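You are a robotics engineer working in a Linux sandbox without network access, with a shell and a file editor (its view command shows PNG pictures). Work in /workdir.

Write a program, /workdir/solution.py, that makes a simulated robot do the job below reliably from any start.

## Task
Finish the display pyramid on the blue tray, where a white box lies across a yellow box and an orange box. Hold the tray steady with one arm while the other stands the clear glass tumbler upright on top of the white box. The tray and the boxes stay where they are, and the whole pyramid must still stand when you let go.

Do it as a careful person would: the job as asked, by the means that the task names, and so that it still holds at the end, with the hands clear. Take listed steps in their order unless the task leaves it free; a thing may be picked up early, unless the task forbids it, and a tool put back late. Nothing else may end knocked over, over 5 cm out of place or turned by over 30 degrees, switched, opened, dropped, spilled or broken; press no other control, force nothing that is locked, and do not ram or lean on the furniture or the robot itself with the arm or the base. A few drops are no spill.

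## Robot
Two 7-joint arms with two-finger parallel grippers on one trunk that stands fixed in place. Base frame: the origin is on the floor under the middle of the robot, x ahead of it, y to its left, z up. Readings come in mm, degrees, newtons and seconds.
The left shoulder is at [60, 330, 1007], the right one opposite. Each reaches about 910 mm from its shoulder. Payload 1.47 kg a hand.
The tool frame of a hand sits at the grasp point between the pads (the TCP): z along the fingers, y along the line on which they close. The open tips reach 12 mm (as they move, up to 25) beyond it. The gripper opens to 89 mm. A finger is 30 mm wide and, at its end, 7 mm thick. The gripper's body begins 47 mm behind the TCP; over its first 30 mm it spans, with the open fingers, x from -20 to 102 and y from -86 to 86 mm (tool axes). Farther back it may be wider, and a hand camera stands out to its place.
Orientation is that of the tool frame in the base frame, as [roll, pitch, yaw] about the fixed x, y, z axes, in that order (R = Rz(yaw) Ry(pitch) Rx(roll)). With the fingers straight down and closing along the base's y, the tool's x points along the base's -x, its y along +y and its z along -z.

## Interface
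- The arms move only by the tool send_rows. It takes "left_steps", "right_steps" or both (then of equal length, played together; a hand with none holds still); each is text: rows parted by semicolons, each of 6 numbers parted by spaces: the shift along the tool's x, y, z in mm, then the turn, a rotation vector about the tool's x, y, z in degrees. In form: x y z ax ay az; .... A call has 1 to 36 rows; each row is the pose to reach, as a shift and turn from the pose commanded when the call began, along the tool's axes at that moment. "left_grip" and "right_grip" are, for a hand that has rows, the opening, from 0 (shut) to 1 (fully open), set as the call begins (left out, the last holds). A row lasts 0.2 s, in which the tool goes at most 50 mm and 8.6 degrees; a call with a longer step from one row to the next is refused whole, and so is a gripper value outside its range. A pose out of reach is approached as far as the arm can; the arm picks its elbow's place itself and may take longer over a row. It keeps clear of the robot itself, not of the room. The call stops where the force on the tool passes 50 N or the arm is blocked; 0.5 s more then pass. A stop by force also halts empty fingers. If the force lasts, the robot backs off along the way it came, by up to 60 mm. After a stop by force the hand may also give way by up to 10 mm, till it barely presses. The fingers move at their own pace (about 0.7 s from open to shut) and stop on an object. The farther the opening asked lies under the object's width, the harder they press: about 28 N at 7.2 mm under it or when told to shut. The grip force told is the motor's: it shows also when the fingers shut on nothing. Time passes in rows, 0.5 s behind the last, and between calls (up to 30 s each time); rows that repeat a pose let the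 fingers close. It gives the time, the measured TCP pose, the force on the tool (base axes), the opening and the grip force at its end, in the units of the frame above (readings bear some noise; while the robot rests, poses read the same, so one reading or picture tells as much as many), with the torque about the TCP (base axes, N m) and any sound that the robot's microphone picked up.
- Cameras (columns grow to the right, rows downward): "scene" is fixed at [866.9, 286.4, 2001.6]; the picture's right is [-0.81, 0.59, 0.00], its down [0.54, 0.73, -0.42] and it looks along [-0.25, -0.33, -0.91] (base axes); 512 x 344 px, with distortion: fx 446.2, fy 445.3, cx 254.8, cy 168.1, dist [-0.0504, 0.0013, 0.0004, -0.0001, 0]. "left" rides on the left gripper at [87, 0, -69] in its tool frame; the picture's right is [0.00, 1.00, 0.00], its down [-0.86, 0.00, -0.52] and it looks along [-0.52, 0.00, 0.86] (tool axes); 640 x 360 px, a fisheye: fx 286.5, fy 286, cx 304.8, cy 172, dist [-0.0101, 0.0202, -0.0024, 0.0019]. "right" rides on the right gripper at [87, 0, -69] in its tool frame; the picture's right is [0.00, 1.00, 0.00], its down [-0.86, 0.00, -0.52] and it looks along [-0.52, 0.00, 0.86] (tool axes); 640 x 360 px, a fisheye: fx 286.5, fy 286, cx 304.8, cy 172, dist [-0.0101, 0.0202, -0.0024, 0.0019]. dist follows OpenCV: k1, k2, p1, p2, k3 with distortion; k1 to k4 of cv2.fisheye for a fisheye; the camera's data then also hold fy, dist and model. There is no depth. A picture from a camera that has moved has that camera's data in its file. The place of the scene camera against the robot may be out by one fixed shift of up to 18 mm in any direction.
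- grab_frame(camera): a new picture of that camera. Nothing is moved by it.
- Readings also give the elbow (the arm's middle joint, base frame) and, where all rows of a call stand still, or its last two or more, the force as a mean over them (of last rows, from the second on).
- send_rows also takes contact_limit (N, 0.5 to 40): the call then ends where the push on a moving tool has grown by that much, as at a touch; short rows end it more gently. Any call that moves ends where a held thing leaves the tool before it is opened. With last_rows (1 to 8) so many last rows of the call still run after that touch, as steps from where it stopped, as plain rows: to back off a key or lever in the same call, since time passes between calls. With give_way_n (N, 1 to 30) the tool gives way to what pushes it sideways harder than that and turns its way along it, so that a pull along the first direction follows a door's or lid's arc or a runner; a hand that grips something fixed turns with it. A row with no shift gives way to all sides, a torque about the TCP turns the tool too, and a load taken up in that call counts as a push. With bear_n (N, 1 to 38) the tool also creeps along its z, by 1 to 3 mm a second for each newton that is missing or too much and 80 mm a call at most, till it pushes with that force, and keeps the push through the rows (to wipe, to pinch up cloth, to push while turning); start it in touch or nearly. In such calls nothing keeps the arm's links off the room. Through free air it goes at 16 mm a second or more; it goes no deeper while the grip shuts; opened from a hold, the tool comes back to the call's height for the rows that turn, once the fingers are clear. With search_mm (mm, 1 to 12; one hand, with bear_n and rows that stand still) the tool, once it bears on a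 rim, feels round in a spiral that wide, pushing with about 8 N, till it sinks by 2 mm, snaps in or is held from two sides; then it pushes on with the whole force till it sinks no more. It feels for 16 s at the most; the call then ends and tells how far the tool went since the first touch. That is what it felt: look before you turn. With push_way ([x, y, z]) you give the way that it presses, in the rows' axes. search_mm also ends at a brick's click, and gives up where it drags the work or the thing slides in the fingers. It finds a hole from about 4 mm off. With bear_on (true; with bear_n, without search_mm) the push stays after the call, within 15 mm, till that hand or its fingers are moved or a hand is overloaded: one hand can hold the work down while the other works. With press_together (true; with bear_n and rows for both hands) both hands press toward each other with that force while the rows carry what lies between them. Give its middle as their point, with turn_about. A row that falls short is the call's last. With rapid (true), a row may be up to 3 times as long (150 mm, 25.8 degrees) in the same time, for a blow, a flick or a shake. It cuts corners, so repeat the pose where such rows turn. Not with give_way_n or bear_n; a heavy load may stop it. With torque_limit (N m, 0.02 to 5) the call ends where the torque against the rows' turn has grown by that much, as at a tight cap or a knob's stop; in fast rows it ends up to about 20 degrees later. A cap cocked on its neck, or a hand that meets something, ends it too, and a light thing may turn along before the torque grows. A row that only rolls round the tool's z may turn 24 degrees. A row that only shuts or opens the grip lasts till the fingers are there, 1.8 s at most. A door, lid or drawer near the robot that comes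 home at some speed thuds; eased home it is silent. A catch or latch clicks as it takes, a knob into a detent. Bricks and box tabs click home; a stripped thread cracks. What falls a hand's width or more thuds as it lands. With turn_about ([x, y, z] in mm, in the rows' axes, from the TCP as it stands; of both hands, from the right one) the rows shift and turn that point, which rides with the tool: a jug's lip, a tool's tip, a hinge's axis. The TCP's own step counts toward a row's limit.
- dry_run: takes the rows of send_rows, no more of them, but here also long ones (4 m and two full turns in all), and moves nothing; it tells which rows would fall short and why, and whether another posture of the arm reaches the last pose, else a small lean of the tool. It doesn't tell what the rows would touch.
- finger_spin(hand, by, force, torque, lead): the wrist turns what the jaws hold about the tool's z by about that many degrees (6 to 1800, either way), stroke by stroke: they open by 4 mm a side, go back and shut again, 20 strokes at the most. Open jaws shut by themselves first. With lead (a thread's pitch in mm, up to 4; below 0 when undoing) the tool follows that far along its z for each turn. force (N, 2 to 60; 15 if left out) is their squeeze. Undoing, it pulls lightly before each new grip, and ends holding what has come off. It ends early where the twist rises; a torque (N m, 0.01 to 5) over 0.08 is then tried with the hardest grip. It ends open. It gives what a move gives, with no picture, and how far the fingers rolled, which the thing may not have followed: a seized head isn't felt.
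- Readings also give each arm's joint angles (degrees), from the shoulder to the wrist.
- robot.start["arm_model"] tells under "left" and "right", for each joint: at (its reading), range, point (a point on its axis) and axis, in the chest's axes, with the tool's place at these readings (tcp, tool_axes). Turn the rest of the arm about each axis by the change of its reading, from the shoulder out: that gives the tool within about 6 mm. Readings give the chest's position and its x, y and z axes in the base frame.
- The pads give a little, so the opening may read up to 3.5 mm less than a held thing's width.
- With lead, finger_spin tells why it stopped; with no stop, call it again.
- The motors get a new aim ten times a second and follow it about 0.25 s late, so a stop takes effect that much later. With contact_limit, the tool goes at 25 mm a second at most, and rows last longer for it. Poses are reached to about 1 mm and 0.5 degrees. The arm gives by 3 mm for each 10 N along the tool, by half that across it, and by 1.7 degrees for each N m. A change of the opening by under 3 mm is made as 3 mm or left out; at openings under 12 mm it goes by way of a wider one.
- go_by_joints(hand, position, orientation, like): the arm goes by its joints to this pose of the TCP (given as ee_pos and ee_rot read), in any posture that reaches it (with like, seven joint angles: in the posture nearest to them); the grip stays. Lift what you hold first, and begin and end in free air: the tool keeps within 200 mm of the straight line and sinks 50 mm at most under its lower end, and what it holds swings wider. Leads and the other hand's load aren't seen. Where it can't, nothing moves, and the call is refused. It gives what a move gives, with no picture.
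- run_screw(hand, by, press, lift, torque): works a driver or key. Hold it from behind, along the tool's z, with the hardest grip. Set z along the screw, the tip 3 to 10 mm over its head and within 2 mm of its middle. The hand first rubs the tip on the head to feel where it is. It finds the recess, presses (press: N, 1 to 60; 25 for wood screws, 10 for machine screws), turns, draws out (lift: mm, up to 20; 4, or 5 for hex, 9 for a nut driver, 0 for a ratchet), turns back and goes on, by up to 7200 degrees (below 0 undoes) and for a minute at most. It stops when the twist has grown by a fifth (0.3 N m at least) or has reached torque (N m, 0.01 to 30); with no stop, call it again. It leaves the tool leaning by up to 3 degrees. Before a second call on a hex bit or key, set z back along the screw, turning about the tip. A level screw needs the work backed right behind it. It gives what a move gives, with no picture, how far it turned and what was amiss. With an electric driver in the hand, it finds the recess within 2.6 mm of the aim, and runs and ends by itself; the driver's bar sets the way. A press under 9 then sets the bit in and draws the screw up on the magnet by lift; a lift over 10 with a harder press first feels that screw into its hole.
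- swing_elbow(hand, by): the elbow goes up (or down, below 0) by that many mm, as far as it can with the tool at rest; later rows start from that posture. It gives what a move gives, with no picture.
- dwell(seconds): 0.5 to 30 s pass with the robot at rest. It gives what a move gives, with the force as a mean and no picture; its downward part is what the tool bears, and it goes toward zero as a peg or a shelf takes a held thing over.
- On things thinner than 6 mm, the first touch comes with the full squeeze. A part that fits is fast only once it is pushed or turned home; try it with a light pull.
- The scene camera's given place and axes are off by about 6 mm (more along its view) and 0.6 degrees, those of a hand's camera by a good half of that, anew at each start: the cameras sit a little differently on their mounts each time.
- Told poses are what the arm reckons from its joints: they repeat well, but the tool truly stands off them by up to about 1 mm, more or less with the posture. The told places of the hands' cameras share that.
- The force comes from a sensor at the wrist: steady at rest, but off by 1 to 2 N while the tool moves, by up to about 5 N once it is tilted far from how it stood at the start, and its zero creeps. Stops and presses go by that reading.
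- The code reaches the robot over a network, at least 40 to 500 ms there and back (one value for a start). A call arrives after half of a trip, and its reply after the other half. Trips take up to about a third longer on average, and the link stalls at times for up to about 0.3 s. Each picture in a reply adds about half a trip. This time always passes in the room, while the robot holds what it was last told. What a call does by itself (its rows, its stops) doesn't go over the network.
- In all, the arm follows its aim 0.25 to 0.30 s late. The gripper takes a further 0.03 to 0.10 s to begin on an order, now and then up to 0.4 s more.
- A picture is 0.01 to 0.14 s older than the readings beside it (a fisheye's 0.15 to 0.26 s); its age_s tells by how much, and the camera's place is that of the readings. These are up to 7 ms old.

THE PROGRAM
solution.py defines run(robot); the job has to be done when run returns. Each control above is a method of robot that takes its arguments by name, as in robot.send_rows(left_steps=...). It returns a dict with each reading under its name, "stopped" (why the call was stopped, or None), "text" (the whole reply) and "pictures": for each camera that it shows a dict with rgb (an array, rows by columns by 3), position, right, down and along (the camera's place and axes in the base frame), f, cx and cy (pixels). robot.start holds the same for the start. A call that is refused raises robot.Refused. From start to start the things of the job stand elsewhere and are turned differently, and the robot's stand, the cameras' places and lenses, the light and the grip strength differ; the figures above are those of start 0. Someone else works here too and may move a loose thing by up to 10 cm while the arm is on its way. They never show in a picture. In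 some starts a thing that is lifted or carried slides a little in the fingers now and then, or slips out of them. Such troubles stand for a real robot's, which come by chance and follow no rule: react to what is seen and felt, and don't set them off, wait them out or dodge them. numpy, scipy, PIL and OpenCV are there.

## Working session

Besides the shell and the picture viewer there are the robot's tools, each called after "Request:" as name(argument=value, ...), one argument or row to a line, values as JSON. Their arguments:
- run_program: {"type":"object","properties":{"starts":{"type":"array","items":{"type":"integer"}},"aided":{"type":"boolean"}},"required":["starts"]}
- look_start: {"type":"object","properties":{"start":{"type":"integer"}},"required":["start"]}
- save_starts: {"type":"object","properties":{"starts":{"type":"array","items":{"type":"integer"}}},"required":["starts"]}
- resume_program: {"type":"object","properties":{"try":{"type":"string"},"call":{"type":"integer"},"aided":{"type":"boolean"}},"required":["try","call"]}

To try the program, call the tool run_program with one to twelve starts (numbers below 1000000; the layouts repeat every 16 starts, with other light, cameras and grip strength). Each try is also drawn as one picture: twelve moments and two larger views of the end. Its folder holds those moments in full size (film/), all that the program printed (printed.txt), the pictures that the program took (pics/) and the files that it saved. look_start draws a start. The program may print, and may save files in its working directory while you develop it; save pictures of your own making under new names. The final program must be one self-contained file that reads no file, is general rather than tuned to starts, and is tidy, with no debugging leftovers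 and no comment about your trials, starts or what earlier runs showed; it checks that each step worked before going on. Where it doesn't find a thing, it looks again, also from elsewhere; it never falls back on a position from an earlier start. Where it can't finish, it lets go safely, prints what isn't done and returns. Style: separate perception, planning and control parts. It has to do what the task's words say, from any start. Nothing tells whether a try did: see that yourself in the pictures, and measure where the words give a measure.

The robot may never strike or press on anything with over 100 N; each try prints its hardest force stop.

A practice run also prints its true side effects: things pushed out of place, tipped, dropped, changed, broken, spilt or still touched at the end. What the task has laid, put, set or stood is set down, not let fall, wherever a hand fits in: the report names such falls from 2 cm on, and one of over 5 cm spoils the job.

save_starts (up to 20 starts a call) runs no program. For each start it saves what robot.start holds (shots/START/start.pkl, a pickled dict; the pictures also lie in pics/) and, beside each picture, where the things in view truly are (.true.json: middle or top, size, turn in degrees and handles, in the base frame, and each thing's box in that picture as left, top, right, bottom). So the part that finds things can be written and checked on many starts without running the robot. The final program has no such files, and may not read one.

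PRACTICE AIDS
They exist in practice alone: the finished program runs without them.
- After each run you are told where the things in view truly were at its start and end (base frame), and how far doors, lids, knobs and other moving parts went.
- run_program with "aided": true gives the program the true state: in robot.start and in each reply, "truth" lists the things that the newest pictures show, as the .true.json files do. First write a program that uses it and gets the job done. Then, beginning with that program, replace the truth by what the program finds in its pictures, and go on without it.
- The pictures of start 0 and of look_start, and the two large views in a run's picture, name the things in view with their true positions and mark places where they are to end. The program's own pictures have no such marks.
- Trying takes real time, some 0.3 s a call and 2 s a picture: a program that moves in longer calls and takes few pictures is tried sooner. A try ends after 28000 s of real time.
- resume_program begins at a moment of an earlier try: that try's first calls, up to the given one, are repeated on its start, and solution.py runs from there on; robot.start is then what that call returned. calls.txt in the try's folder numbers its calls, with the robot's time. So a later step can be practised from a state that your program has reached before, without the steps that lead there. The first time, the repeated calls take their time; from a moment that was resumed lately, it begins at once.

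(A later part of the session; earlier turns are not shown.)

```bash
cd /workdir && sed -n 1,420p dev/main.py
```

```text
"""Stands the glass tumbler on the white box while the other hand holds the blue tray.

The hand nearer to the white box (the placer) takes the glass, with its fingers leaning forward and
its camera above, and brings it over the box. The other hand (the holder) pinches the tray's wall
and keeps hold of it until the glass stands free. When a step fails, the hands let go safely, look
for the glass anew, stand it up if it has fallen over, and start again. Lengths are in mm, forces in N.
"""
from dataclasses import dataclass, replace
from itertools import product

import cv2
import numpy as np
from scipy.ndimage import gaussian_filter1d, map_coordinates
from scipy.optimize import least_squares
from scipy.spatial.transform import Rotation

UP = np.array([0.0, 0.0, 1.0])

# Sizes of the things; heights count from the counter.
TRAY_SIZE = np.array([360.0, 270.0])
TRAY_HEIGHT = 35.0
TRAY_WALL = 3.0
LID_SIZE = np.array([135.0, 68.0])
LID_HEIGHT = 39.0
OPEN_BOX_HEIGHT = 48.0
GLASS_HEIGHT = 92.0
RIM_RADIUS = 38.0
FOOT_RADIUS = 34.0
GLASS_WEIGHT = 2.7
GLASS_TAPER = np.radians(3.7)
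GLASS_LINES = ((92.0, 38.5), (11.0, 32.0), (0.0, 33.0))  # height and radius of its rim, inner floor and foot

# Sizes of the robot.
FINGER_HALF_WIDTH = 15.0
FINGER_TIP = 12.0
FINGER_FACES = (0.7, 7.8)  # inner and outer face, beyond half the opening
TOOL_LENGTH = 247.0
WRIST_OFFSET = 76.0
WRIST_REACH = 649.0
HAND_CORNERS = np.array([(x, side * y, z) for side in (-1, 1) for x, y, z in (
    (-15, 53, 12), (15, 53, 12), (-20, 86, -47), (20, 86, -47), (102, 40, -47), (102, 40, -77))], float)

# How the job is done.
GLASS_LEAN = 45.0
TRAY_LEAN = 25.0
RIGHTING_LEAN = 66.0
GRASP_DEPTH = 20.0
GRASP_SETBACK = 2.0
TOLERATED_SLIDE = 9.0
GLASS_GRIP = 0.82
TRAY_OPENING = 0.35
CARRY_CLEARANCE = 20.0
TOLERATED_SHIFT = 25.0
ATTEMPTS = 12
SEARCHES = 4


class Trouble(Exception):
    """A step did not work; the message says what was seen or felt."""


def level(angle):
    """The level unit vector at this angle from the base's x axis."""
    return np.array([np.cos(angle), np.sin(angle), 0.0])


def bearing(vector):
    return np.arctan2(vector[1], vector[0])


def gap(a, b):
    """Level distance between two points."""
    return float(np.hypot(a[0] - b[0], a[1] - b[1]))


def at_z(point, height):
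    return np.array([point[0], point[1], height])


# ---------------------------------------------------------------------------
# Perception
# ---------------------------------------------------------------------------

class View:
    """A picture with its camera model."""

    def __init__(self, picture, mount_error=(0.0, 0.0, 0.0)):
        self.rgb = np.asarray(picture["rgb"], np.float32)
        self.axes = np.array([picture[k] for k in ("right", "down", "along")], float)
        self.eye = np.array(picture["position"], float) + np.asarray(mount_error) @ self.axes
        self.focal = np.array([picture["f"], picture.get("fy", picture["f"])], float)
        self.centre = np.array([picture["cx"], picture["cy"]], float)
        self.fisheye = picture.get("model") == "fisheye"
        self.dist = np.array(picture.get("dist", np.zeros(5)), float)
        self.log_grey = np.log((self.rgb.mean(axis=2) + self.rgb.max(axis=2)) / 2 + 20.0)

    def project(self, points):
        """Pixels of base-frame points; far outside the picture for those out of view."""
        local = (points - self.eye) @ self.axes.T
        radius = np.hypot(local[..., 0], local[..., 1]) + 1e-9
        angle = np.arctan2(radius, local[..., 2])
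        if self.fisheye:
            bent = angle * np.polyval([*self.dist[3::-1], 1.0], angle ** 2)
        else:
            slope = np.tan(np.minimum(angle, 1.0))
            bent = slope * np.polyval([*self.dist[[4, 1, 0]], 1.0], slope ** 2)
        pixels = local[..., :2] * (bent / radius)[..., None] * self.focal + self.centre
        return np.where((angle < 1.1)[..., None], pixels, -1e3)

    def rays(self, pixels):
        """Directions in the base frame of the rays through these pixels."""
        matrix = np.array([[self.focal[0], 0, self.centre[0]], [0, self.focal[1], self.centre[1]], [0, 0, 1]])
        undistort = cv2.fisheye.undistortPoints if self.fisheye else cv2.undistortPoints
        flat = undistort(np.asarray(pixels, float).reshape(-1, 1, 2), matrix, self.dist).reshape(-1, 2)
        return np.c_[flat, np.ones(len(flat))] @ self.axes

    def at_height(self, points, height):
        """Where the lines of sight through these points meet a level plane."""
        rays = points - self.eye
        return self.eye + rays * np.asarray((height - self.eye[2]) / rays[..., 2])[..., None]

    def pixel_size(self, point):
        return np.linalg.norm(point - self.eye) / self.focal[0]

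    def sample(self, image, points):
        """Values of a one-channel image at base-frame points, NaN out of view."""
        pixels = self.project(points)
        return map_coordinates(image, [pixels[..., 1], pixels[..., 0]], order=1, cval=np.nan)

    def blueness(self):
        """High on the tray, in light and in shade."""
        red, _, blue = np.moveaxis(cv2.GaussianBlur(self.rgb, (0, 0), 0.7), 2, 0)
        return (blue - red) / (blue + red + 30.0)

    def blue_excess(self):
        """Like blueness, but linear in the colour, so that blur leaves an edge where it is."""
        red, blue = self.rgb[..., 0], self.rgb[..., 2]
        return (blue * np.median((red + 20) / (blue + 20)) - red) / np.percentile(blue, 80)

    def whiteness(self):
        """High where the picture is bright and colourless, whatever the camera's colour cast."""
        rgb = self.rgb + 20.0
        rgb = rgb * np.median(rgb.mean(axis=2, keepdims=True) / rgb, axis=(0, 1))
        return (2 * rgb.min(axis=2) - rgb.max(axis=2)) / np.percentile(rgb, 80)

    def dark_lines(self, blur):
        """High on thin dark lines, and zero on average in cluttered as in plain parts of the picture."""
        grey = cv2.GaussianBlur(self.log_grey, (0, 0), 0.7)
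        depth = cv2.morphologyEx(grey, cv2.MORPH_BLACKHAT, np.ones((7, 7), np.uint8))
        lines = depth / (depth + 0.15)
        return cv2.GaussianBlur(lines, (0, 0), blur) - cv2.GaussianBlur(lines, (0, 0), 4 * blur + 2)


@dataclass
class Rectangle:
    """A level rectangle (the tray's rim, the white box's lid) and the share of its outline that was seen."""
    centre: np.ndarray
    yaw: float
    size: np.ndarray
    support: float = 0.0

    def sides(self):
        """For each side its middle, its outward normal and its length."""
        for k in range(4):
            normal = level(self.yaw + k * np.pi / 2)
            yield self.centre + normal * self.size[k % 2] / 2, normal, self.size[1 - k % 2]

    def side_at(self, point):
        """The side that a point lies farthest beyond, or nearest to from within."""
        return max(self.sides(), key=lambda side: (point - side[0]) @ side[1])

    def outside(self, points):
        """How far points lie beyond the outline, seen from above (below 0 within it)."""
        return np.max([(points - middle) @ normal for middle, normal, _ in self.sides()], axis=0)


@dataclass
class Ring:
    """A level circle of the glass and the share of it that shows as a dark line."""
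    centre: np.ndarray
    support: float


@dataclass
class FallenGlass:
    """The glass on its side: the point of the counter under its middle, and the way from its foot to its rim."""
    place: np.ndarray
    heading: float


def level_grid(centre, half_width, step):
    offsets = np.arange(-half_width, half_width + step / 2, step)
    x, y = np.meshgrid(offsets, offsets, indexing="ij")
    return centre + np.stack([x, y, np.zeros_like(x)], axis=-1)


def lattice(*counts):
    """All whole-numbered points from -count to count along each axis."""
    return np.stack(np.meshgrid(*(np.arange(-n, n + 1.0) for n in counts)), axis=-1).reshape(-1, len(counts))


def find_mount_error(pictures, tool_to_camera, opening):
    """How far a hand camera sits off its told place, in its own axes, from the outline of the open fingers."""
    view = View(dict(pictures[0], position=np.zeros(3), right=(1, 0, 0), down=(0, 1, 0), along=(0, 0, 1)))
    brightest = np.max([np.max(picture["rgb"], axis=2) for picture in pictures], axis=0).astype(np.float32)
    image = np.log(cv2.GaussianBlur(brightest, (0, 0), 0.7) + 20)
    inner, outer = opening / 2 + np.array(FINGER_FACES)
    half, tip = FINGER_HALF_WIDTH, FINGER_TIP
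    edges = [((half, inner + 3, tip), (half, outer - 1, tip), (0, 0, 1)),
             ((half, outer, tip - 2), (half, outer, tip - 12), (0, 1, 0)),
             ((half - 4, inner, tip), (4 - half, inner, tip), (0, -1, 0)),
             ((-half, inner, tip - 4), (-half, inner, tip - 22), (0, -1, 0))]
    points = np.vstack([np.linspace(a, b, 6) * (1, side, 1) for a, b, _ in edges for side in (-1, 1)])
    normals = np.vstack([np.tile(n, (6, 1)) * (1, side, 1) for _, _, n in edges for side in (-1, 1)])
    within, beyond = tool_to_camera(points - 0.6 * normals), tool_to_camera(points + 0.6 * normals)
    error = np.zeros(3)
    for step in (1.0, 0.2):
        trials = (error + step * lattice(10, 10, 12))[:, None]
        contrast = np.nan_to_num(view.sample(image, beyond - trials) - view.sample(image, within - trials))
        score = np.tanh(contrast / 0.7).mean(axis=1)
        error = trials[np.argmax(score), 0]
    return error if score.max() > 0.3 else None


def edge_points(view, evidence, line, normal, width, min_step):
    """Points within `width` of a line at which the evidence falls most steeply along the normal."""
    offsets = np.linspace(-width, width, 41)
    profiles = view.sample(evidence, line[:, None] + offsets[:, None] * normal)
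    blur = max(2.0, 8 * view.pixel_size(line.mean(axis=0)) / width)
    fall = np.nan_to_num(-blur * gaussian_filter1d(profiles, blur, axis=1, order=1, mode="nearest"))
    best = np.argmax(fall[:, 1:-1], axis=1) + 1
    before, peak, after = (fall[np.arange(len(line)), best + k] for k in (-1, 0, 1))
    between = np.clip(0.5 * (before - after) / np.minimum(before - 2 * peak + after, -1e-9), -1, 1)
    return (line + (offsets[best] + between * width / 20)[:, None] * normal)[peak > min_step]


def fit_rectangle(view, evidence, shape, widths, min_step, depth=0.0, free_height=False):
    """Pulls a rectangle onto the edges where the evidence falls off outwards.

    With depth it is the top of a block, whose outline is its lower edge on the sides that face the camera.
    """
    along = np.linspace(-0.45, 0.45, 30)[:, None]

    def moved(change):
        return replace(shape, centre=shape.centre + change[:3] * [1, 1, free_height], yaw=shape.yaw + change[3] / 100)

    def misfit(change, edges):
        trial = moved(change)
        return np.concatenate([(view.at_height(points, trial.centre[2] - drop) - middle) @ normal
                               for (middle, normal, _), (points, drop) in zip(trial.sides(), edges)] + [0.01 * change])

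    for width in widths:
        edges = []
        for middle, normal, length in shape.sides():
            drop = depth if (view.eye - middle) @ normal > 0 else 0.0
            line = middle - drop * UP + along * length * np.cross(UP, normal)
            edges.append((edge_points(view, evidence, line, normal, width, min_step), drop))
        fit = least_squares(misfit, np.zeros(4), loss="cauchy", f_scale=width / 6, args=(edges,))
        shape = replace(moved(fit.x), support=np.sum(np.abs(fit.fun[:-4]) < width / 2.5) / (4 * len(along)))
    return shape


def fit_tray(view, guess, widths, free_height):
    rough = fit_rectangle(view, view.blueness(), guess, widths, 0.02, TRAY_HEIGHT, free_height)
    fine = max(4.0, 3 * view.pixel_size(guess.centre))
    return fit_rectangle(view, view.blue_excess(), rough, (fine, fine), 0.01, TRAY_HEIGHT, free_height)


def find_tray(view):
    """The tray's rim, from the largest blue patch. Its apparent size gives its height."""
    evidence = view.blueness()
    mask = (evidence - np.median(evidence) > 0.17).astype(np.uint8)
    mask = cv2.morphologyEx(mask, cv2.MORPH_OPEN, np.ones((3, 3), np.uint8))
    patches = cv2.findContours(mask, cv2.RETR_EXTERNAL, cv2.CHAIN_APPROX_NONE)[0]
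    if not patches:
        return None
    rays = view.rays(max(patches, key=cv2.contourArea))
    rays = rays[rays[:, 2] < -0.2]
    if len(rays) < 100:
        return None
    middle, sides, turn = cv2.minAreaRect((1000 * rays[:, :2] / -rays[:, 2:]).astype(np.float32))
    scale = np.sqrt(np.prod(TRAY_SIZE) / max(np.prod(sides), 1.0))
    guess = Rectangle(view.eye + scale * np.array([*middle, -1000.0]),
                      np.radians(turn + (90 if sides[1] > sides[0] else 0)), TRAY_SIZE)
    tray = fit_tray(view, guess, (40, 20, 10), free_height=True)
    return tray if tray.support > 0.55 else None


def track_tray(view, tray):
    """The tray's rim near its last place, where only a part of it may show."""
    found = fit_tray(view, tray, (16, 8), free_height=False)
    return found if found.support > 0.35 else None


def find_wall(view, tray, point):
    """The point moved across the nearest wall of the tray into the middle of that wall, as seen from above it."""
    middle, normal, _ = tray.side_at(point)
    line = at_z(point - ((point - middle) @ normal) * normal, middle[2]) + np.outer(
        np.linspace(-30, 30, 21), np.cross(UP, normal))
    edge = edge_points(view, view.blue_excess(), line, normal, 8, 0.01)
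    if len(edge) < len(line) / 2:
        return None
    return point + (np.median((edge - point) @ normal) - TRAY_WALL / 2) * normal


def find_lid(view, tray):
    """The white box's top: the oblong on the tray that is whitest against its surroundings."""
    evidence = view.whiteness()
    step = 2.0
    grid = level_grid(tray.centre + (LID_HEIGHT - TRAY_HEIGHT) * UP, 230, step)
    plan = view.sample(evidence, grid)
    known = np.isfinite(plan) & (tray.outside(grid) < -8)
    if not known.any():
        return None
    plan = np.where(known, np.clip(plan - np.median(plan[known]), 0, 0.7), 0).astype(np.float32)
    kernel_grid = level_grid(np.zeros(3), 90, step)
    best_score, guess = 0.1, None
    for yaw in tray.yaw + np.radians(np.arange(0, 180, 6)):
        beyond = Rectangle(np.zeros(3), yaw, LID_SIZE).outside(kernel_grid)
        inner, band = beyond < 0, (beyond > 0) & (beyond < 12)
        score = cv2.filter2D(plan, -1, (inner / inner.sum() - band / band.sum()).astype(np.float32))
        if score.max() > best_score:
            best_score = score.max()
            guess = Rectangle(grid[np.unravel_index(np.argmax(score), score.shape)], yaw, LID_SIZE)
    return guess and fit_rectangle(view, evidence, guess, (6, 4, 3), 0.03)


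SPOKES = np.array([level(angle) for angle in np.linspace(0, 2 * np.pi, 60, endpoint=False)])


def line_margin(view, centre):
    """Distance beside a dark line of the glass at which the picture is bright again."""
    return max(2.5, 2.2 * view.pixel_size(centre))


def fit_ring(view, guess, radius, margin, span=(3, 3, 4)):
    """Moves a level circle across and along the line of sight until it lies on a thin dark line."""
    image = cv2.GaussianBlur(view.log_grey, (0, 0), max(0.5, 0.2 * margin / view.pixel_size(guess)))
    sight = (guess - view.eye) / radius
    centre = guess
    for step, counts in ((margin / 3, span), (margin / 9, (3, 3, 3))):
        trials = centre + step * lattice(*counts) @ np.array([(1, 0, 0), (0, 1, 0), sight / 2])
        inside, on, outside = (view.sample(image, trials[:, None] + SPOKES * (radius + k * margin)) for k in (-1, 0, 1))
        depth = np.nan_to_num(np.minimum(inside, outside) - on).clip(0)
        best = np.argmax((depth / (depth + 0.25)).mean(axis=1))
        centre = trials[best]
    return Ring(centre, float(np.mean(depth[best] > 0.05)))


def search_rim(view, around, reach):
    """The best match for the glass's rim within `reach` of a point and about at its height."""
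    margin = line_margin(view, around)
    step = margin / 3
    border = int(np.ceil((RIM_RADIUS + margin) / step)) + 1
    grid = level_grid(around, reach + border * step, step)
    plan = cv2.GaussianBlur(view.sample(view.log_grey, grid).astype(np.float32), (0, 0), 0.7)
    size = len(plan) - 2 * border

    def shifted(offset):
        i, j = np.round(offset[:2] / step).astype(int) + border
        return plan[i:i + size, j:j + size]

    score = np.zeros((size, size), np.float32)
    for spoke in SPOKES:
        inside, on, outside = (shifted(spoke * (RIM_RADIUS + k * margin)) for k in (-1, 0, 1))
        score += np.clip(np.nan_to_num(np.minimum(inside, outside) - on), 0, 0.15)
    rings = []
    for _ in range(3):
        i, j = np.unravel_index(np.argmax(score), score.shape)
        cv2.circle(score, (int(j), int(i)), int(15 / step), 0.0, -1)
        rings.append(fit_ring(view, grid[i + border, j + border], RIM_RADIUS, margin))
    return max(rings, key=lambda ring: ring.support)


def find_standing_glass(view, floor, reach):
    """The middle of the rim of the glass, standing upright within `reach` of a point and at its height."""
    expected = floor + GLASS_HEIGHT * UP
    ring = search_rim(view, expected, reach)
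    tolerance = 2 + 0.035 * np.linalg.norm(ring.centre - view.eye)
    if ring.support < 0.6 or abs(ring.centre[2] - expected[2]) > tolerance:
        return None
    return view.at_height(ring.centre, expected[2])


def find_rim_in_hand(view, expected):
    """The middle of the rim of the glass between the fingers, where it may have slid down."""
    ring = fit_ring(view, expected - 8 * UP, RIM_RADIUS, line_margin(view, expected), span=(10, 10, 18))
    return ring.centre if ring.support > 0.4 else None


def fallen_outlines(places, headings):
    """Points on the dark lines of a glass that lies on its side, for each of several places and headings."""
    upright = np.vstack([SPOKES[k::3] * radius + (height - GLASS_HEIGHT / 2) * UP
                         for k, (height, radius) in enumerate(GLASS_LINES)])
    ahead, across, up = Rotation.from_euler("y", np.pi / 2 - GLASS_TAPER).apply(upright).T
    cos, sin = np.cos(headings)[:, None], np.sin(headings)[:, None]
    offsets = np.broadcast_arrays(ahead * cos - across * sin, ahead * sin + across * cos, up + RIM_RADIUS - 1)
    return places[:, None] + np.stack(offsets, axis=-1)


def find_fallen_glass(views, guess, reach, tray):
    """The glass lying beside the tray within `reach` of a guess, where its lines match all views best."""
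    trials = np.array([[*guess.place, guess.heading]])
    for step, counts, kept in ((8, (reach // 8, reach // 8, 0, 11), 150), (3, (1, 1, 0, 1), 20), (1, (1, 1, 0, 1), 1)):
        trials = (trials[:, None] + lattice(*counts) * [step, step, 0, np.radians(2 * step)]).reshape(-1, 4)
        trials = trials[tray.outside(trials[:, :3]) > FOOT_RADIUS - 5]
        if not len(trials):
            return None
        outlines = fallen_outlines(trials[:, :3], trials[:, 3])
        images = [view.dark_lines(max(0.5, step / 3 / view.pixel_size(guess.place))) for view in views]
        score = np.mean([np.nan_to_num(view.sample(image, outlines)).mean(axis=1)
                         for view, image in zip(views, images)], axis=0)
        trials = trials[np.argsort(-score)[:kept]]
    return FallenGlass(trials[0, :3], trials[0, 3]) if score.max() > 0.05 else None


# ---------------------------------------------------------------------------
# Planning
# ---------------------------------------------------------------------------
```

```bash
cd /workdir && sed -n 420,800p dev/main.py
```

```text
def leaning(heading, lean, bank=0.0):
    """Tool axes with the fingers leaning from straight down towards a heading, where the camera is as well."""
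    return Rotation.from_euler("ZXY", [heading, np.radians(180 + bank), np.radians(lean)]).as_matrix()


@dataclass
class Pose:
    position: np.ndarray
    rotation: np.ndarray

    def shifted(self, back=0.0, up=0.0):
        """The same pose, drawn back level against the tool's heading, and raised."""
        ahead = np.cross(UP, self.rotation[:, 1])
        return Pose(self.position - back * ahead + up * UP, self.rotation)

    def to_tool(self, point):
        return (point - self.position) @ self.rotation

    def to_base(self, point):
        return self.position + point @ self.rotation.T


def spare_reach(shoulder, pose):
    """How much farther the arm could stretch in this pose."""
    offset = pose.to_tool(shoulder) + [0, 0, TOOL_LENGTH]
    return WRIST_REACH - np.hypot(np.hypot(*offset[:2]) - WRIST_OFFSET, offset[2])


def grasp_pose(shoulder, rim):
    """Fingers on both sides of the glass just under its rim, coming from the shoulder."""
    return Pose(rim - GRASP_DEPTH * UP, leaning(bearing(rim - shoulder), GLASS_LEAN)).shifted(back=GRASP_SETBACK)


def can_grasp(shoulder, rim, spare=8.0):
    return spare_reach(shoulder, grasp_pose(shoulder, rim)) > spare


def carrying_pose(shoulder, foot_in_tool, foot):
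    """The pose that has the foot of the held glass at this point."""
    rotation = leaning(bearing(foot - shoulder), GLASS_LEAN)
    return Pose(foot - rotation @ foot_in_tool, rotation)


def overlook_pose(shoulder, point, height):
    """The hand that far above a point, which lies ahead of the fingers in its picture."""
    return Pose(point, leaning(bearing(point - shoulder), GLASS_LEAN)).shifted(back=0.35 * height, up=height)


def scanning_pose(shoulder, heading):
    """Above the height of the arm's own shoulder, with the camera looking out in one direction."""
    return Pose(shoulder + 450 * level(heading) + 60 * UP, leaning(heading, GLASS_LEAN))


def parking_pose(shoulder, counter):
    """High up before the arm's own shoulder, out of the other arm's way."""
    position = at_z(shoulder + [330, 90 * np.sign(shoulder[1]), 0], counter + 350)
    return Pose(position, leaning(bearing(position - shoulder), TRAY_LEAN))


def pinch_pose(tray, lid, holder_shoulder, placer_shoulder):
    """Fingers astride the tray's wall: near a corner, within reach and as far as can be from the other arm."""
    arm_line = np.linspace(placer_shoulder, lid.centre, 50)
    options = []
    for middle, normal, length in tray.sides():
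        along = np.cross(UP, normal)
        for end in (-1, 1):
            point = middle + end * (length / 2 - 50) * along - TRAY_WALL / 2 * normal + 4 * UP
            heading = bearing(along * np.sign(along @ (point - holder_shoulder)))
            pose = Pose(point, leaning(heading, TRAY_LEAN))
            if spare_reach(holder_shoulder, pose) > 15:
                options.append((min(gap(point, other) for other in arm_line), pose))
    room, pose = max(options, key=lambda option: option[0], default=(0, None))
    if room < 165:
        raise Trouble("the free hand cannot reach the tray clear of the other arm")
    return pose


def way_to_tray(start, tray, lid):
    """Level points from `start` straight towards the white box, as far as the glass stays clear of the tray."""
    points = np.linspace(start, at_z(lid.centre, start[2]), 100)
    return points[np.cumprod(tray.outside(points) > RIM_RADIUS + 20).astype(bool)]


def handover_spot(start, tray, shoulders):
    """The nearest spot of the counter beside the tray at which both hands can take the glass with ease."""
    middle, normal, length = tray.side_at(start)
    row = at_z(middle + (RIM_RADIUS + 35) * normal, start[2]) + np.outer(
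        np.linspace(-length / 2, length / 2, 30), np.cross(UP, normal))
    spots = [spot for spot in row if all(can_grasp(shoulder, spot + GLASS_HEIGHT * UP, 50) for shoulder in shoulders)]
    if not spots:
        raise Trouble("there is no free spot that both hands reach")
    return min(spots, key=lambda spot: gap(spot, start))


def is_clear(pose, tray):
    """Whether the open hand is above the counter, the tray's wall and the boxes."""
    corners = pose.to_base(HAND_CORNERS)
    beyond = tray.outside(corners)
    below = np.select([beyond < -30, beyond < 5], [OPEN_BOX_HEIGHT, TRAY_HEIGHT], 0.0)
    return np.all(corners[:, 2] > tray.centre[2] - TRAY_HEIGHT + below + 3)


@dataclass
class Righting:
    """How a fallen glass is stood up: a pose above it, the grasp, and the poses that turn it upright."""
    hover: Pose
    grasp: Pose
    swing: list


def plan_righting(shoulder, glass, tray):
    """Takes the glass near its rim, leaning as far towards its foot as reach and room allow."""
    point = glass.place + (GLASS_HEIGHT / 2 - GRASP_DEPTH) * level(glass.heading) + (RIM_RADIUS + 4) * UP
    for lean, bank in product((-20, -10, 0, 10, 20), (0, 15, -15, 25, -25)):
        grasp = Pose(point, leaning(glass.heading, lean, bank))
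        hover = Pose(point - 90 * leaning(glass.heading, 0, bank)[:, 2], grasp.rotation)
        if is_clear(grasp, tray) and min(spare_reach(shoulder, pose) for pose in (grasp, hover)) > 12:
            break
    else:
        raise Trouble("the fallen glass lies where the hand cannot take it")
    held = grasp.to_tool(fallen_outlines(glass.place[None], np.array([glass.heading]))[0])
    spot = point + max(0.0, 95 - tray.outside(point)) * tray.side_at(point)[1]
    spot -= max(0.0, gap(spot, shoulder) - WRIST_REACH) * level(bearing(spot - shoulder))
    swing = [grasp.shifted(up=CARRY_CLEARANCE)]
    for attitude in np.linspace((glass.heading, lean, bank), (bearing(spot - shoulder), RIGHTING_LEAN, 0), 6):
        rotation = leaning(*attitude)
        swing.append(Pose(at_z(spot, glass.place[2] + CARRY_CLEARANCE - np.min(held @ rotation[2])), rotation))
    return Righting(hover, grasp, swing)


def lookouts(shoulder, around, counter):
    """Poses within reach from which the hand camera covers the counter round a point."""
    for offset in [(0, 0), (0, 200), (0, -200), (0, 400), (0, -400), (-170, 0), (150, 100), (150, -100)]:
        pose = overlook_pose(shoulder, at_z(around + [*offset, 0], counter), 300)
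        if spare_reach(shoulder, pose) > 20 and gap(pose.position, shoulder) > 330:
            yield pose


# ---------------------------------------------------------------------------
# Control
# ---------------------------------------------------------------------------

class Link:
    """The robot with its latest readings."""

    def __init__(self, robot):
        self.robot = robot
        self.readings = robot.start

    def call(self, control, **arguments):
        try:
            self.readings = getattr(self.robot, control)(**arguments)
        except self.robot.Refused as refusal:
            raise Trouble(f"{control} was refused: {refusal}") from refusal
        return self.readings["stopped"]

    def picture(self, camera):
        return self.robot.grab_frame(camera=camera)["pictures"][camera]


class Arm:
    """One arm with its gripper and its camera."""

    def __init__(self, link, name):
        self.link, self.name = link, name
        start = link.robot.start
        model = start["arm_model"][name]
        self.shoulder = np.array(start["chest position"]) + np.array(model["point"][0]) @ np.array(start["chest axes"])
        self.swivel_sign = np.sign(model["axis"][0][2])
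        self.start_picture, self.start_pose = start["pictures"][name], self.pose
        self.mount_error = None
        self.empty_load = 0.0

    def reading(self, name):
        return self.link.readings[f"{self.name}_{name}"]

    @property
    def pose(self):
        return Pose(np.array(self.reading("ee_pos"), float),
                    Rotation.from_euler("xyz", self.reading("ee_rot"), degrees=True).as_matrix())

    @property
    def load(self):
        """The upward force on the tool."""
        return self.link.readings.get(f"{self.name}_mean force", self.reading("force"))[2]

    def grips(self, least, most):
        return least < self.reading("width") < most and self.reading("gripper_force") > 8

    @property
    def has_glass(self):
        return self.grips(2 * FOOT_RADIUS + 2, 2 * RIM_RADIUS + 8)

    @property
    def has_tray(self):
        return self.grips(TRAY_WALL - 2, TRAY_WALL + 4)

    @property
    def is_relieved(self):
        """Whether something else bears most of the held glass's weight."""
        return self.load > self.empty_load - GLASS_WEIGHT / 2

    def measure_mount(self, picture=None):
        """Finds, once and while the fingers are open, how the hand camera sits against them."""
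        if self.mount_error is None and self.reading("width") > 85:
            told = View(self.start_picture)
            self.mount_error = find_mount_error(
                [picture or self.link.picture(self.name), self.start_picture],
                lambda points: (self.start_pose.to_base(points) - told.eye) @ told.axes.T, self.reading("width"))

    def look(self):
        """A new view from the hand camera."""
        picture = self.link.picture(self.name)
        self.measure_mount(picture)
        return View(picture, np.zeros(3) if self.mount_error is None else self.mount_error)

    def send(self, rows, grip=None, **options):
        options[f"{self.name}_steps"] = "; ".join(" ".join(f"{value:.2f}" for value in row) for row in rows)
        if grip is not None:
            options[f"{self.name}_grip"] = grip
        return self.link.call("send_rows", **options)

    def glide(self, goal, speed=140.0, **options):
        """Goes straight towards a pose, easing in and out. Tells why the robot stopped early, if it did."""
        here = self.pose
        shift = here.to_tool(goal.position)
        turn = Rotation.from_matrix(here.rotation.T @ goal.rotation).as_rotvec(degrees=True)
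        count = int(np.clip(np.ceil(max(np.linalg.norm(shift) / (0.2 * speed), np.linalg.norm(turn) / 5)), 2, 34))
        shares = np.r_[(1 - np.cos(np.pi * np.arange(1, count + 1) / count)) / 2, 1, 1]
        return self.send(np.outer(shares, np.r_[shift, turn]), **options)

    def check_arrival(self, goal, stopped):
        if stopped:
            raise Trouble(str(stopped))
        miss = np.linalg.norm(self.pose.position - goal.position)
        if miss > 6:
            raise Trouble(f"the {self.name} hand stayed {miss:.0f} mm short of its goal")

    def move(self, goal, **options):
        self.check_arrival(goal, self.glide(goal, **options))

    def set_down(self, bottom):
        """Sinks towards a pose until the held glass is borne: to the first touch, then in small steps."""
        steps = 0
        for _ in range(12):
            if self.is_relieved or not self.has_glass or self.pose.position[2] < bottom.position[2] + 1.5:
                return
            if steps:
                self.send(np.tile(np.r_[-0.5 * UP @ self.pose.rotation, 0, 0, 0], (3, 1)))
                steps -= 1
            elif self.glide(bottom, speed=10, contact_limit=3):
                steps = 4

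    def rise_to(self, height):
        """Goes straight up to a height, or as near to it as the arm gets."""
        here = self.pose
        if here.position[2] < height - 5:
            self.glide(Pose(at_z(here.position, height), here.rotation))

    def swing(self, goal, height):
        """Rises to a height, then goes by the joints into the posture with the elbow up and the wrist in mid-range."""
        self.rise_to(height)
        if self.pose.position[2] < height - 90:
            raise Trouble(f"the {self.name} hand did not get up into free air")
        swivel = float(self.swivel_sign * np.degrees(bearing(goal.position - self.shoulder)))
        self.check_arrival(goal, self.link.call(
            "go_by_joints", hand=self.name, position=goal.position.tolist(),
            orientation=Rotation.from_matrix(goal.rotation).as_euler("xyz", degrees=True).tolist(),
            like=[swivel, 0, 0, 130, 0, 20, 0]))

        self.send(np.zeros((4, 6)), grip=opening)

    def close_on_glass(self):
        self.empty_load = self.load
        self.set_grip(GLASS_GRIP)
        if not self.has_glass:
            raise Trouble("the fingers did not close on the glass")


# ---------------------------------------------------------------------------
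# The job
# ---------------------------------------------------------------------------

class Job:
    def __init__(self, robot):
        self.link = Link(robot)
        self.placer, self.holder = Arm(self.link, "right"), Arm(self.link, "left")
        self.tray = self.lid = self.first_lid = None
        self.rim = None  # middle of the glass's rim, where it was last seen or held

    @property
    def counter(self):
        return self.tray.centre[2] - TRAY_HEIGHT

    @property
    def free_height(self):
        """Where the hands pass over everything on the counter."""
        return self.counter + 310

    def run(self):
        self.get_ready()
        for _ in range(ATTEMPTS):
            if not any(self.attempt(self.survey_tray, self.locate_glass) for _ in range(SEARCHES)):
                raise Trouble("the glass is not on the white box, for it or the box could not be found or stood up")
            if self.attempt(self.fetch_glass, self.carry_over_box, self.hold_tray, self.stand_on_box,
                            self.let_go_of_tray, self.check_pyramid):
                break
        else:
            raise Trouble(f"the glass is not known to stand on the white box after {ATTEMPTS} attempts")
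        shift = gap(self.lid.centre, self.first_lid.centre)
        if shift > TOLERATED_SHIFT:
            raise Trouble(f"the glass stands on the white box, but the box is {shift:.0f} mm out of place")

    def attempt(self, *steps):
        """Takes steps in their order and tells whether all of them worked. If one fails, the hands are freed."""
        try:
            for step in steps:
                step()
        except Trouble as trouble:
            print(f"Starting over: {trouble}")
            self.free_hands()
            return False
        return True

    # Getting ready and finding things

    def get_ready(self):
        """Finds the tray roughly, gives the hands their parts and turns their cameras forward."""
        self.tray = next(filter(None, map(find_tray, self.wide_views())), None)
        if self.tray is None:
            raise Trouble("the tray was not found, so the glass is not on the white box")
        self.placer, self.holder = self.arms_by_nearness(self.tray.centre)
        self.take_up_posts()

    def wide_views(self):
        """The pictures of the start, then new ones with the hand cameras turned out over the counter."""
        for camera in ("scene", "right", "left"):
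            yield View(self.link.robot.start["pictures"][camera])
        for heading, arm in product(np.radians([0, -25, 25]), (self.placer, self.holder)):
            pose = scanning_pose(arm.shoulder, heading)
            arm.swing(pose, pose.position[2])
            yield arm.look()
            yield View(self.link.picture("scene"))

    def arms_by_nearness(self, point):
        return sorted((self.placer, self.holder), key=lambda arm: gap(arm.shoulder, point))

    def take_up_posts(self):
        """Parks the holder and brings the placer's camera over the tray."""
        self.park(self.holder)
        self.placer.swing(overlook_pose(self.placer.shoulder, self.tray.centre, 250), self.free_height)

    def park(self, arm):
        arm.swing(parking_pose(arm.shoulder, self.counter), self.free_height)

    def survey_tray(self):
        """Measures the tray and the white box from above."""
        for height in (250, 300, 220, 270):
            self.placer.move(overlook_pose(self.placer.shoulder, self.tray.centre, height))
            view = self.placer.look()
            tray = find_tray(view)
            lid = tray and find_lid(view, tray)
            if lid and lid.support > 0.4 and gap(tray.centre, self.tray.centre) < 60:
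                self.tray, self.lid, self.first_lid = tray, lid, self.first_lid or lid
                return
            self.tray = tray or find_tray(View(self.link.picture("scene"))) or self.tray
        raise Trouble("the white box was not found on the tray")

    def spot_glass(self, view, around, reach):
        """Looks for the upright glass on the boxes, then on the counter or the tray round a point."""
        for base, height in ((self.lid, LID_HEIGHT), (self.tray, OPEN_BOX_HEIGHT)):
            rim = find_standing_glass(view, at_z(base.centre, self.counter + height), base.size[0] / 2)
            if rim is not None and base.outside(rim) < 0:
                break
        else:
            rim = find_standing_glass(view, at_z(around, self.counter), reach)
        if rim is not None:
            self.rim = rim
        return rim is not None
```

```bash
cd /workdir && sed -n 800,1090p dev/main.py
```

```text
        return rim is not None

    def locate_glass(self):
        """Looks for the glass with all cameras, then from other places."""
        views = []
        for look in (lambda: View(self.link.picture("scene")), self.placer.look, self.holder.look):
            views.append(look())
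            if self.spot_glass(views[-1], self.tray.centre, 600):
                return
        around = at_z(self.tray.centre if self.rim is None else self.rim, self.counter)
        self.park(self.placer)
        for arm in self.arms_by_nearness(around):
            found = self.search_with(arm, around, views)
            self.park(arm)
            if found:
                return
        raise Trouble("the glass was not found")

    def search_with(self, arm, around, views):
        """Looks round a point from several sides, and stands the glass up if it is seen to have fallen over."""
        for pose in lookouts(arm.shoulder, around, self.counter):
            arm.move(pose)
            views.append(arm.look())
            if self.spot_glass(views[-1], pose.position, 300):
                return True
        fallen = find_fallen_glass(views, FallenGlass(around, bearing(around - arm.shoulder)), 280, self.tray)
        if fallen:
            self.stand_glass_up(arm, fallen)
        return fallen is not None

    # Handling the glass

    def fetch_glass(self):
        """The placer takes the glass; where it cannot reach it, the holder first moves it nearer."""
        if not self.approach(self.placer):
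            self.bring_within_reach()
            if not self.approach(self.placer):
                raise Trouble("the glass is out of reach again")
        self.pick_up(self.placer)

    def approach(self, arm):
        """Follows the glass until the open fingers are just above it. Tells whether it is within reach."""
        far = True
        for _ in range(10):
            aim = self.rim
            if not can_grasp(arm.shoulder, aim):
                return False
            grasp = grasp_pose(arm.shoulder, aim)
            arm.move(grasp.shifted(back=70, up=140) if far else grasp.shifted(back=48, up=55), grip=1.0)
            seen = self.spot_glass(arm.look(), aim, 150)
            if far and not seen:
                raise Trouble("the glass is no longer where it was seen")
            if seen and not far and np.linalg.norm(self.rim - aim) < 2.5:
                return True
            far = not seen
        raise Trouble("the glass did not come to rest")

    def pick_up(self, arm):
        arm.move(grasp_pose(arm.shoulder, self.rim), contact_limit=5)
        rim = find_rim_in_hand(arm.look(), self.rim)
        if rim is None or np.linalg.norm(rim - self.rim) > 8:
            raise Trouble("the glass is not between the fingers")
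        grasp = grasp_pose(arm.shoulder, rim)
        if np.linalg.norm(grasp.position - arm.pose.position) > 2:
            arm.move(grasp, contact_limit=5)
        arm.close_on_glass()
        self.rim = rim
        self.carry(arm, rim + (CARRY_CLEARANCE - GLASS_HEIGHT) * UP, speed=30)

    def foot_in_hand(self, arm):
        """Where the middle of the held glass's foot is, in the tool's frame."""
        if not arm.has_glass:
            raise Trouble("the glass is not in the hand")
        expected = arm.pose.shifted(back=-GRASP_SETBACK, up=GRASP_DEPTH).position
        rim = find_rim_in_hand(arm.look(), expected)
        self.rim = expected if rim is None else rim
        return arm.pose.to_tool(self.rim - GLASS_HEIGHT * UP)

    def check_hold(self, arm):
        """Makes sure that the glass sits deep enough in the fingers to be carried on, and tells where its foot is."""
        foot = arm.pose.to_base(self.foot_in_hand(arm))
        slide = arm.pose.position[2] + GRASP_DEPTH - self.rim[2]
        if slide > TOLERATED_SLIDE:
            raise Trouble(f"the glass has slid {slide:.0f} mm down in the fingers")
        return foot

    def carry(self, arm, foot, speed=110.0):
        """Takes the glass's foot to a point, allowing for where it now sits in the fingers."""
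        try:
            arm.move(carrying_pose(arm.shoulder, self.foot_in_hand(arm), foot), speed=speed)
        finally:
            self.rim = arm.pose.position + GRASP_DEPTH * UP
        if not arm.has_glass:
            raise Trouble("the glass slipped out of the fingers")

    def lower_onto(self, arm, spot):
        """Lowers the glass until its weight is taken over. Tells whether that is at the spot's height."""
        bottom = carrying_pose(arm.shoulder, self.foot_in_hand(arm), spot - 7 * UP)
        arm.set_down(bottom)
        if not arm.has_glass:
            raise Trouble("the glass slipped out of the fingers")
        return arm.is_relieved and abs(arm.pose.to_base(self.foot_in_hand(arm))[2] - spot[2]) < 5

    def release(self, arm):
        arm.set_grip(1.0)
        if arm.reading("width") < 85:
            raise Trouble(f"the {arm.name} hand did not open")
        arm.move(arm.pose.shifted(back=48, up=55), speed=60)

    def approach_fallen(self, arm, glass):
        """Brings the open fingers over the fallen glass until two looks agree, and gives the plan for it."""
        self.rim = glass.place + GLASS_HEIGHT * UP
        halfway = (glass.heading + bearing(glass.place - arm.shoulder)) / 2
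        above = overlook_pose(arm.shoulder, glass.place, 230)
        arm.move(above, grip=1.0)
        arm.move(Pose(above.position, leaning(halfway, 0)))
        plan = plan_righting(arm.shoulder, glass, self.tray)
        arm.move(plan.hover.shifted(up=70))
        for _ in range(5):
            arm.move(plan.hover)
            before, glass = glass, find_fallen_glass([arm.look()], glass, 120, self.tray)
            if glass is None:
                raise Trouble("the fallen glass is no longer where it was seen")
            plan = plan_righting(arm.shoulder, glass, self.tray)
            if gap(glass.place, before.place) < 4 and abs(glass.heading - before.heading) < np.radians(7):
                return plan
        raise Trouble("the fallen glass did not come to rest")

    def stand_glass_up(self, arm, glass):
        plan = self.approach_fallen(arm, glass)
        arm.move(plan.hover)
        arm.move(plan.grasp, contact_limit=5)
        arm.close_on_glass()
        for pose in plan.swing:
            arm.move(pose, speed=60)
            if not arm.has_glass:
                raise Trouble("the glass slipped out of the fingers")
            arm.empty_load = arm.load + GLASS_WEIGHT
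        arm.set_down(arm.pose.shifted(up=-CARRY_CLEARANCE - 12))
        self.rim = at_z(arm.pose.position, self.counter + GLASS_HEIGHT)
        self.release(arm)
        if not self.spot_glass(arm.look(), self.rim, 100):
            raise Trouble("the fallen glass did not stay upright")
        print("The glass had fallen over and has been stood up again.")

    def bring_within_reach(self):
        """The holder moves the glass towards the tray, to where the placer can take it."""
        self.take_up_posts()
        if not self.approach(self.holder):
            raise Trouble("the glass is out of both hands' reach")
        self.pick_up(self.holder)
        foot = self.check_hold(self.holder)
        spot = handover_spot(at_z(foot, self.counter), self.tray, (self.placer.shoulder, self.holder.shoulder))
        self.carry(self.holder, spot + CARRY_CLEARANCE * UP)
        if not self.lower_onto(self.holder, spot):
            raise Trouble("the glass did not come down on the counter")
        self.release(self.holder)
        self.park(self.holder)

    def carry_over_box(self):
        """Keeps the glass low up to the tray, then lifts it just over the open boxes."""
        placer = self.placer
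        foot = self.check_hold(placer)
        way = way_to_tray(foot, self.tray, self.lid)
        if len(way) and gap(way[-1], foot) > 25:
            self.carry(placer, at_z(way[-1], self.counter + CARRY_CLEARANCE))
            foot = self.check_hold(placer)
        height = self.counter + OPEN_BOX_HEIGHT + CARRY_CLEARANCE
        self.carry(placer, at_z(foot, height), speed=70)
        self.check_hold(placer)
        self.carry(placer, at_z(self.lid.centre, height))
        self.hover_over_box()

    def hover_over_box(self):
        self.follow_box()
        self.carry(self.placer, at_z(self.lid.centre, self.counter + OPEN_BOX_HEIGHT + 5), speed=30)

    def follow_tray(self):
        """Checks past the held glass that the tray is where it was, and gives the view."""
        if not self.placer.has_glass:
            raise Trouble("the glass slipped out of the fingers")
        view = self.placer.look()
        tray = track_tray(view, self.tray)
        if tray is None:
            raise Trouble("the tray is no longer where it was seen")
        if gap(tray.centre, self.tray.centre) > 3:
            self.tray = tray
        return view

    def follow_box(self):
        """Checks through the held glass where the white box is, from higher up if that is in doubt."""
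        for _ in range(3):
            lid = find_lid(self.follow_tray(), self.tray)
            if lid and gap(lid.centre, self.lid.centre) < 5:
                return
            if lid and lid.support > 0.5:
                self.lid = lid
                return
            self.lift_a_little()
        raise Trouble("the white box is not under the glass")

    def lift_a_little(self):
        self.carry(self.placer, self.rim + (15 - GLASS_HEIGHT) * UP, speed=30)

    # Holding the tray and finishing the pyramid

    def hold_tray(self):
        """Pinches the tray's wall, with the fingers centred on it so that they do not shift the tray."""
        holder = self.holder
        holder.measure_mount()
        holder.move(pinch_pose(self.tray, self.lid, holder.shoulder, self.placer.shoulder).shifted(back=25, up=130),
                    grip=TRAY_OPENING)
        self.follow_tray()
        pinch = pinch_pose(self.tray, self.lid, holder.shoulder, self.placer.shoulder)
        holder.move(pinch.shifted(up=35))
        wall = find_wall(holder.look(), self.tray, pinch.position)
        if wall is None:
            raise Trouble("the tray's wall is not under the fingers")
        holder.move(Pose(wall, pinch.rotation), contact_limit=6)
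        holder.set_grip(0.0)
        if not holder.has_tray:
            raise Trouble("the fingers did not close on the tray's wall")

    def stand_on_box(self):
        for _ in range(3):
            self.hover_over_box()
            if not self.holder.has_tray:
                raise Trouble("the hold on the tray was lost")
            if self.lower_onto(self.placer, self.lid.centre) and gap(self.rim, self.lid.centre) < 6:
                self.release(self.placer)
                self.placer.move(self.placer.pose.shifted(back=25, up=60))
                return
            self.lift_a_little()
        raise Trouble("the glass did not come down flat on the white box")

    def let_go_of_tray(self):
        self.holder.set_grip(TRAY_OPENING)
        self.holder.move(self.holder.pose.shifted(up=60), speed=80)
        self.park(self.holder)

    def check_pyramid(self):
        for _ in range(3):
            rim = find_standing_glass(self.placer.look(), self.lid.centre, 40)
            if rim is not None and gap(rim, self.lid.centre) < 12:
                self.placer.move(overlook_pose(self.placer.shoulder, self.lid.centre, 280))
                return
            self.placer.move(self.placer.pose.shifted(back=10, up=25))
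        raise Trouble("the glass is not seen standing on the white box")

    # Getting out of trouble

    def put_glass_down(self, arm):
        """Sets the held glass down: on the white box if it hangs over the tray, otherwise where it is."""
        here = arm.pose.position
        hangs_over_tray = self.tray.outside(here) < FOOT_RADIUS and here[2] > self.counter + GLASS_HEIGHT + 15
        if hangs_over_tray and gap(here, self.lid.centre) > 15:
            self.carry(arm, at_z(self.lid.centre, self.counter + OPEN_BOX_HEIGHT + CARRY_CLEARANCE))
        arm.set_down(Pose(at_z(arm.pose.position, self.counter + FOOT_RADIUS), arm.pose.rotation))

    def let_go(self, arm):
        """Sets down what the hand holds, opens it and takes it up and clear."""
        if arm.has_glass:
            try:
                self.put_glass_down(arm)
            except Trouble as trouble:
                print(f"While setting the glass down: {trouble}")
        if arm.pose.position[2] < self.counter + 2 * GLASS_HEIGHT:
            narrow = arm.reading("width") < 50
            arm.set_grip(TRAY_OPENING if narrow else 1.0)
            arm.glide(arm.pose.shifted(back=0 if narrow else 20, up=60), speed=60)
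            arm.rise_to(self.free_height)
        if arm.reading("width") < 85:
            arm.set_grip(1.0)

    def free_hands(self):
        for arm in (self.placer, self.holder):
            self.let_go(arm)
        self.take_up_posts()


def run(robot):
    try:
        Job(robot).run()
        print("Done: the glass stands upright on the white box, and both hands are clear.")
    except Trouble as trouble:
        print(f"Not done: {trouble}.")
```

Request:
resume_program(
  try="018_start52011",
  call=24,
)

```text
start 52011: the program ran to its end; ended at 418 s after 180 calls; force stops 0; side effects: none; picture: runs/021_start52011/film.png
truly, at the start (base frame, mm): stock tray middle [750.0, -150.0, 737.0], turned -90.0 degrees; tumbler middle [654.0, 103.0, 766.0], turned 142.0 degrees; valve box middle [750.0, -170.0, 741.0], turned 0.0 degrees; box of 30 mm screws middle [690.0, -80.0, 745.0], turned -90.0 degrees; valve box lid middle [750.0, -173.0, 758.0], turned to -0.0 degrees (shut 0.0, open 170.0); lid middle [650.0, -600.0, 930.0], turned -90.0 degrees
truly, at the end (base frame, mm): stock tray middle [750.0, -150.0, 737.0], turned -90.0 degrees; tumbler middle [750.0, -170.0, 805.0], turned 140.0 degrees; valve box middle [750.0, -171.0, 741.0], turned 0.0 degrees; valve box lid middle [750.0, -174.0, 758.0], turned to -0.0 degrees (shut 0.0, open 170.0); box of 30 mm screws middle [690.0, -80.0, 745.0], turned -90.0 degrees; box of 40 mm screws middle [810.0, -80.0, 745.0], turned -90.0 degrees; paper bag middle [660.0, 450.0, 796.0]; lid middle [650.0, -600.0, 930.0], turned -90.0 degrees
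truly, parts that move: valve box lid turns from 0 (shut) to 170 (open) degrees: -0 at the start, -0 to -0 on the way, -0 at the end; kitchen scale tare button slides from 0 (shut) to 2 (open) mm: -0 at the start, -0 to -0 on the way, -0 at the end; angle valve handle turns from 0 (shut) to 90 (open) degrees: 0 at the start, 0 to 0 on the way, 0 at the end
Starting over: stopped in row 10 (left hand): the held thing left the tool; the commanded pose is now the measured one
Starting over: the fallen glass lies where the hand cannot take it
The glass had fallen over and has been stood up again.
Done
```

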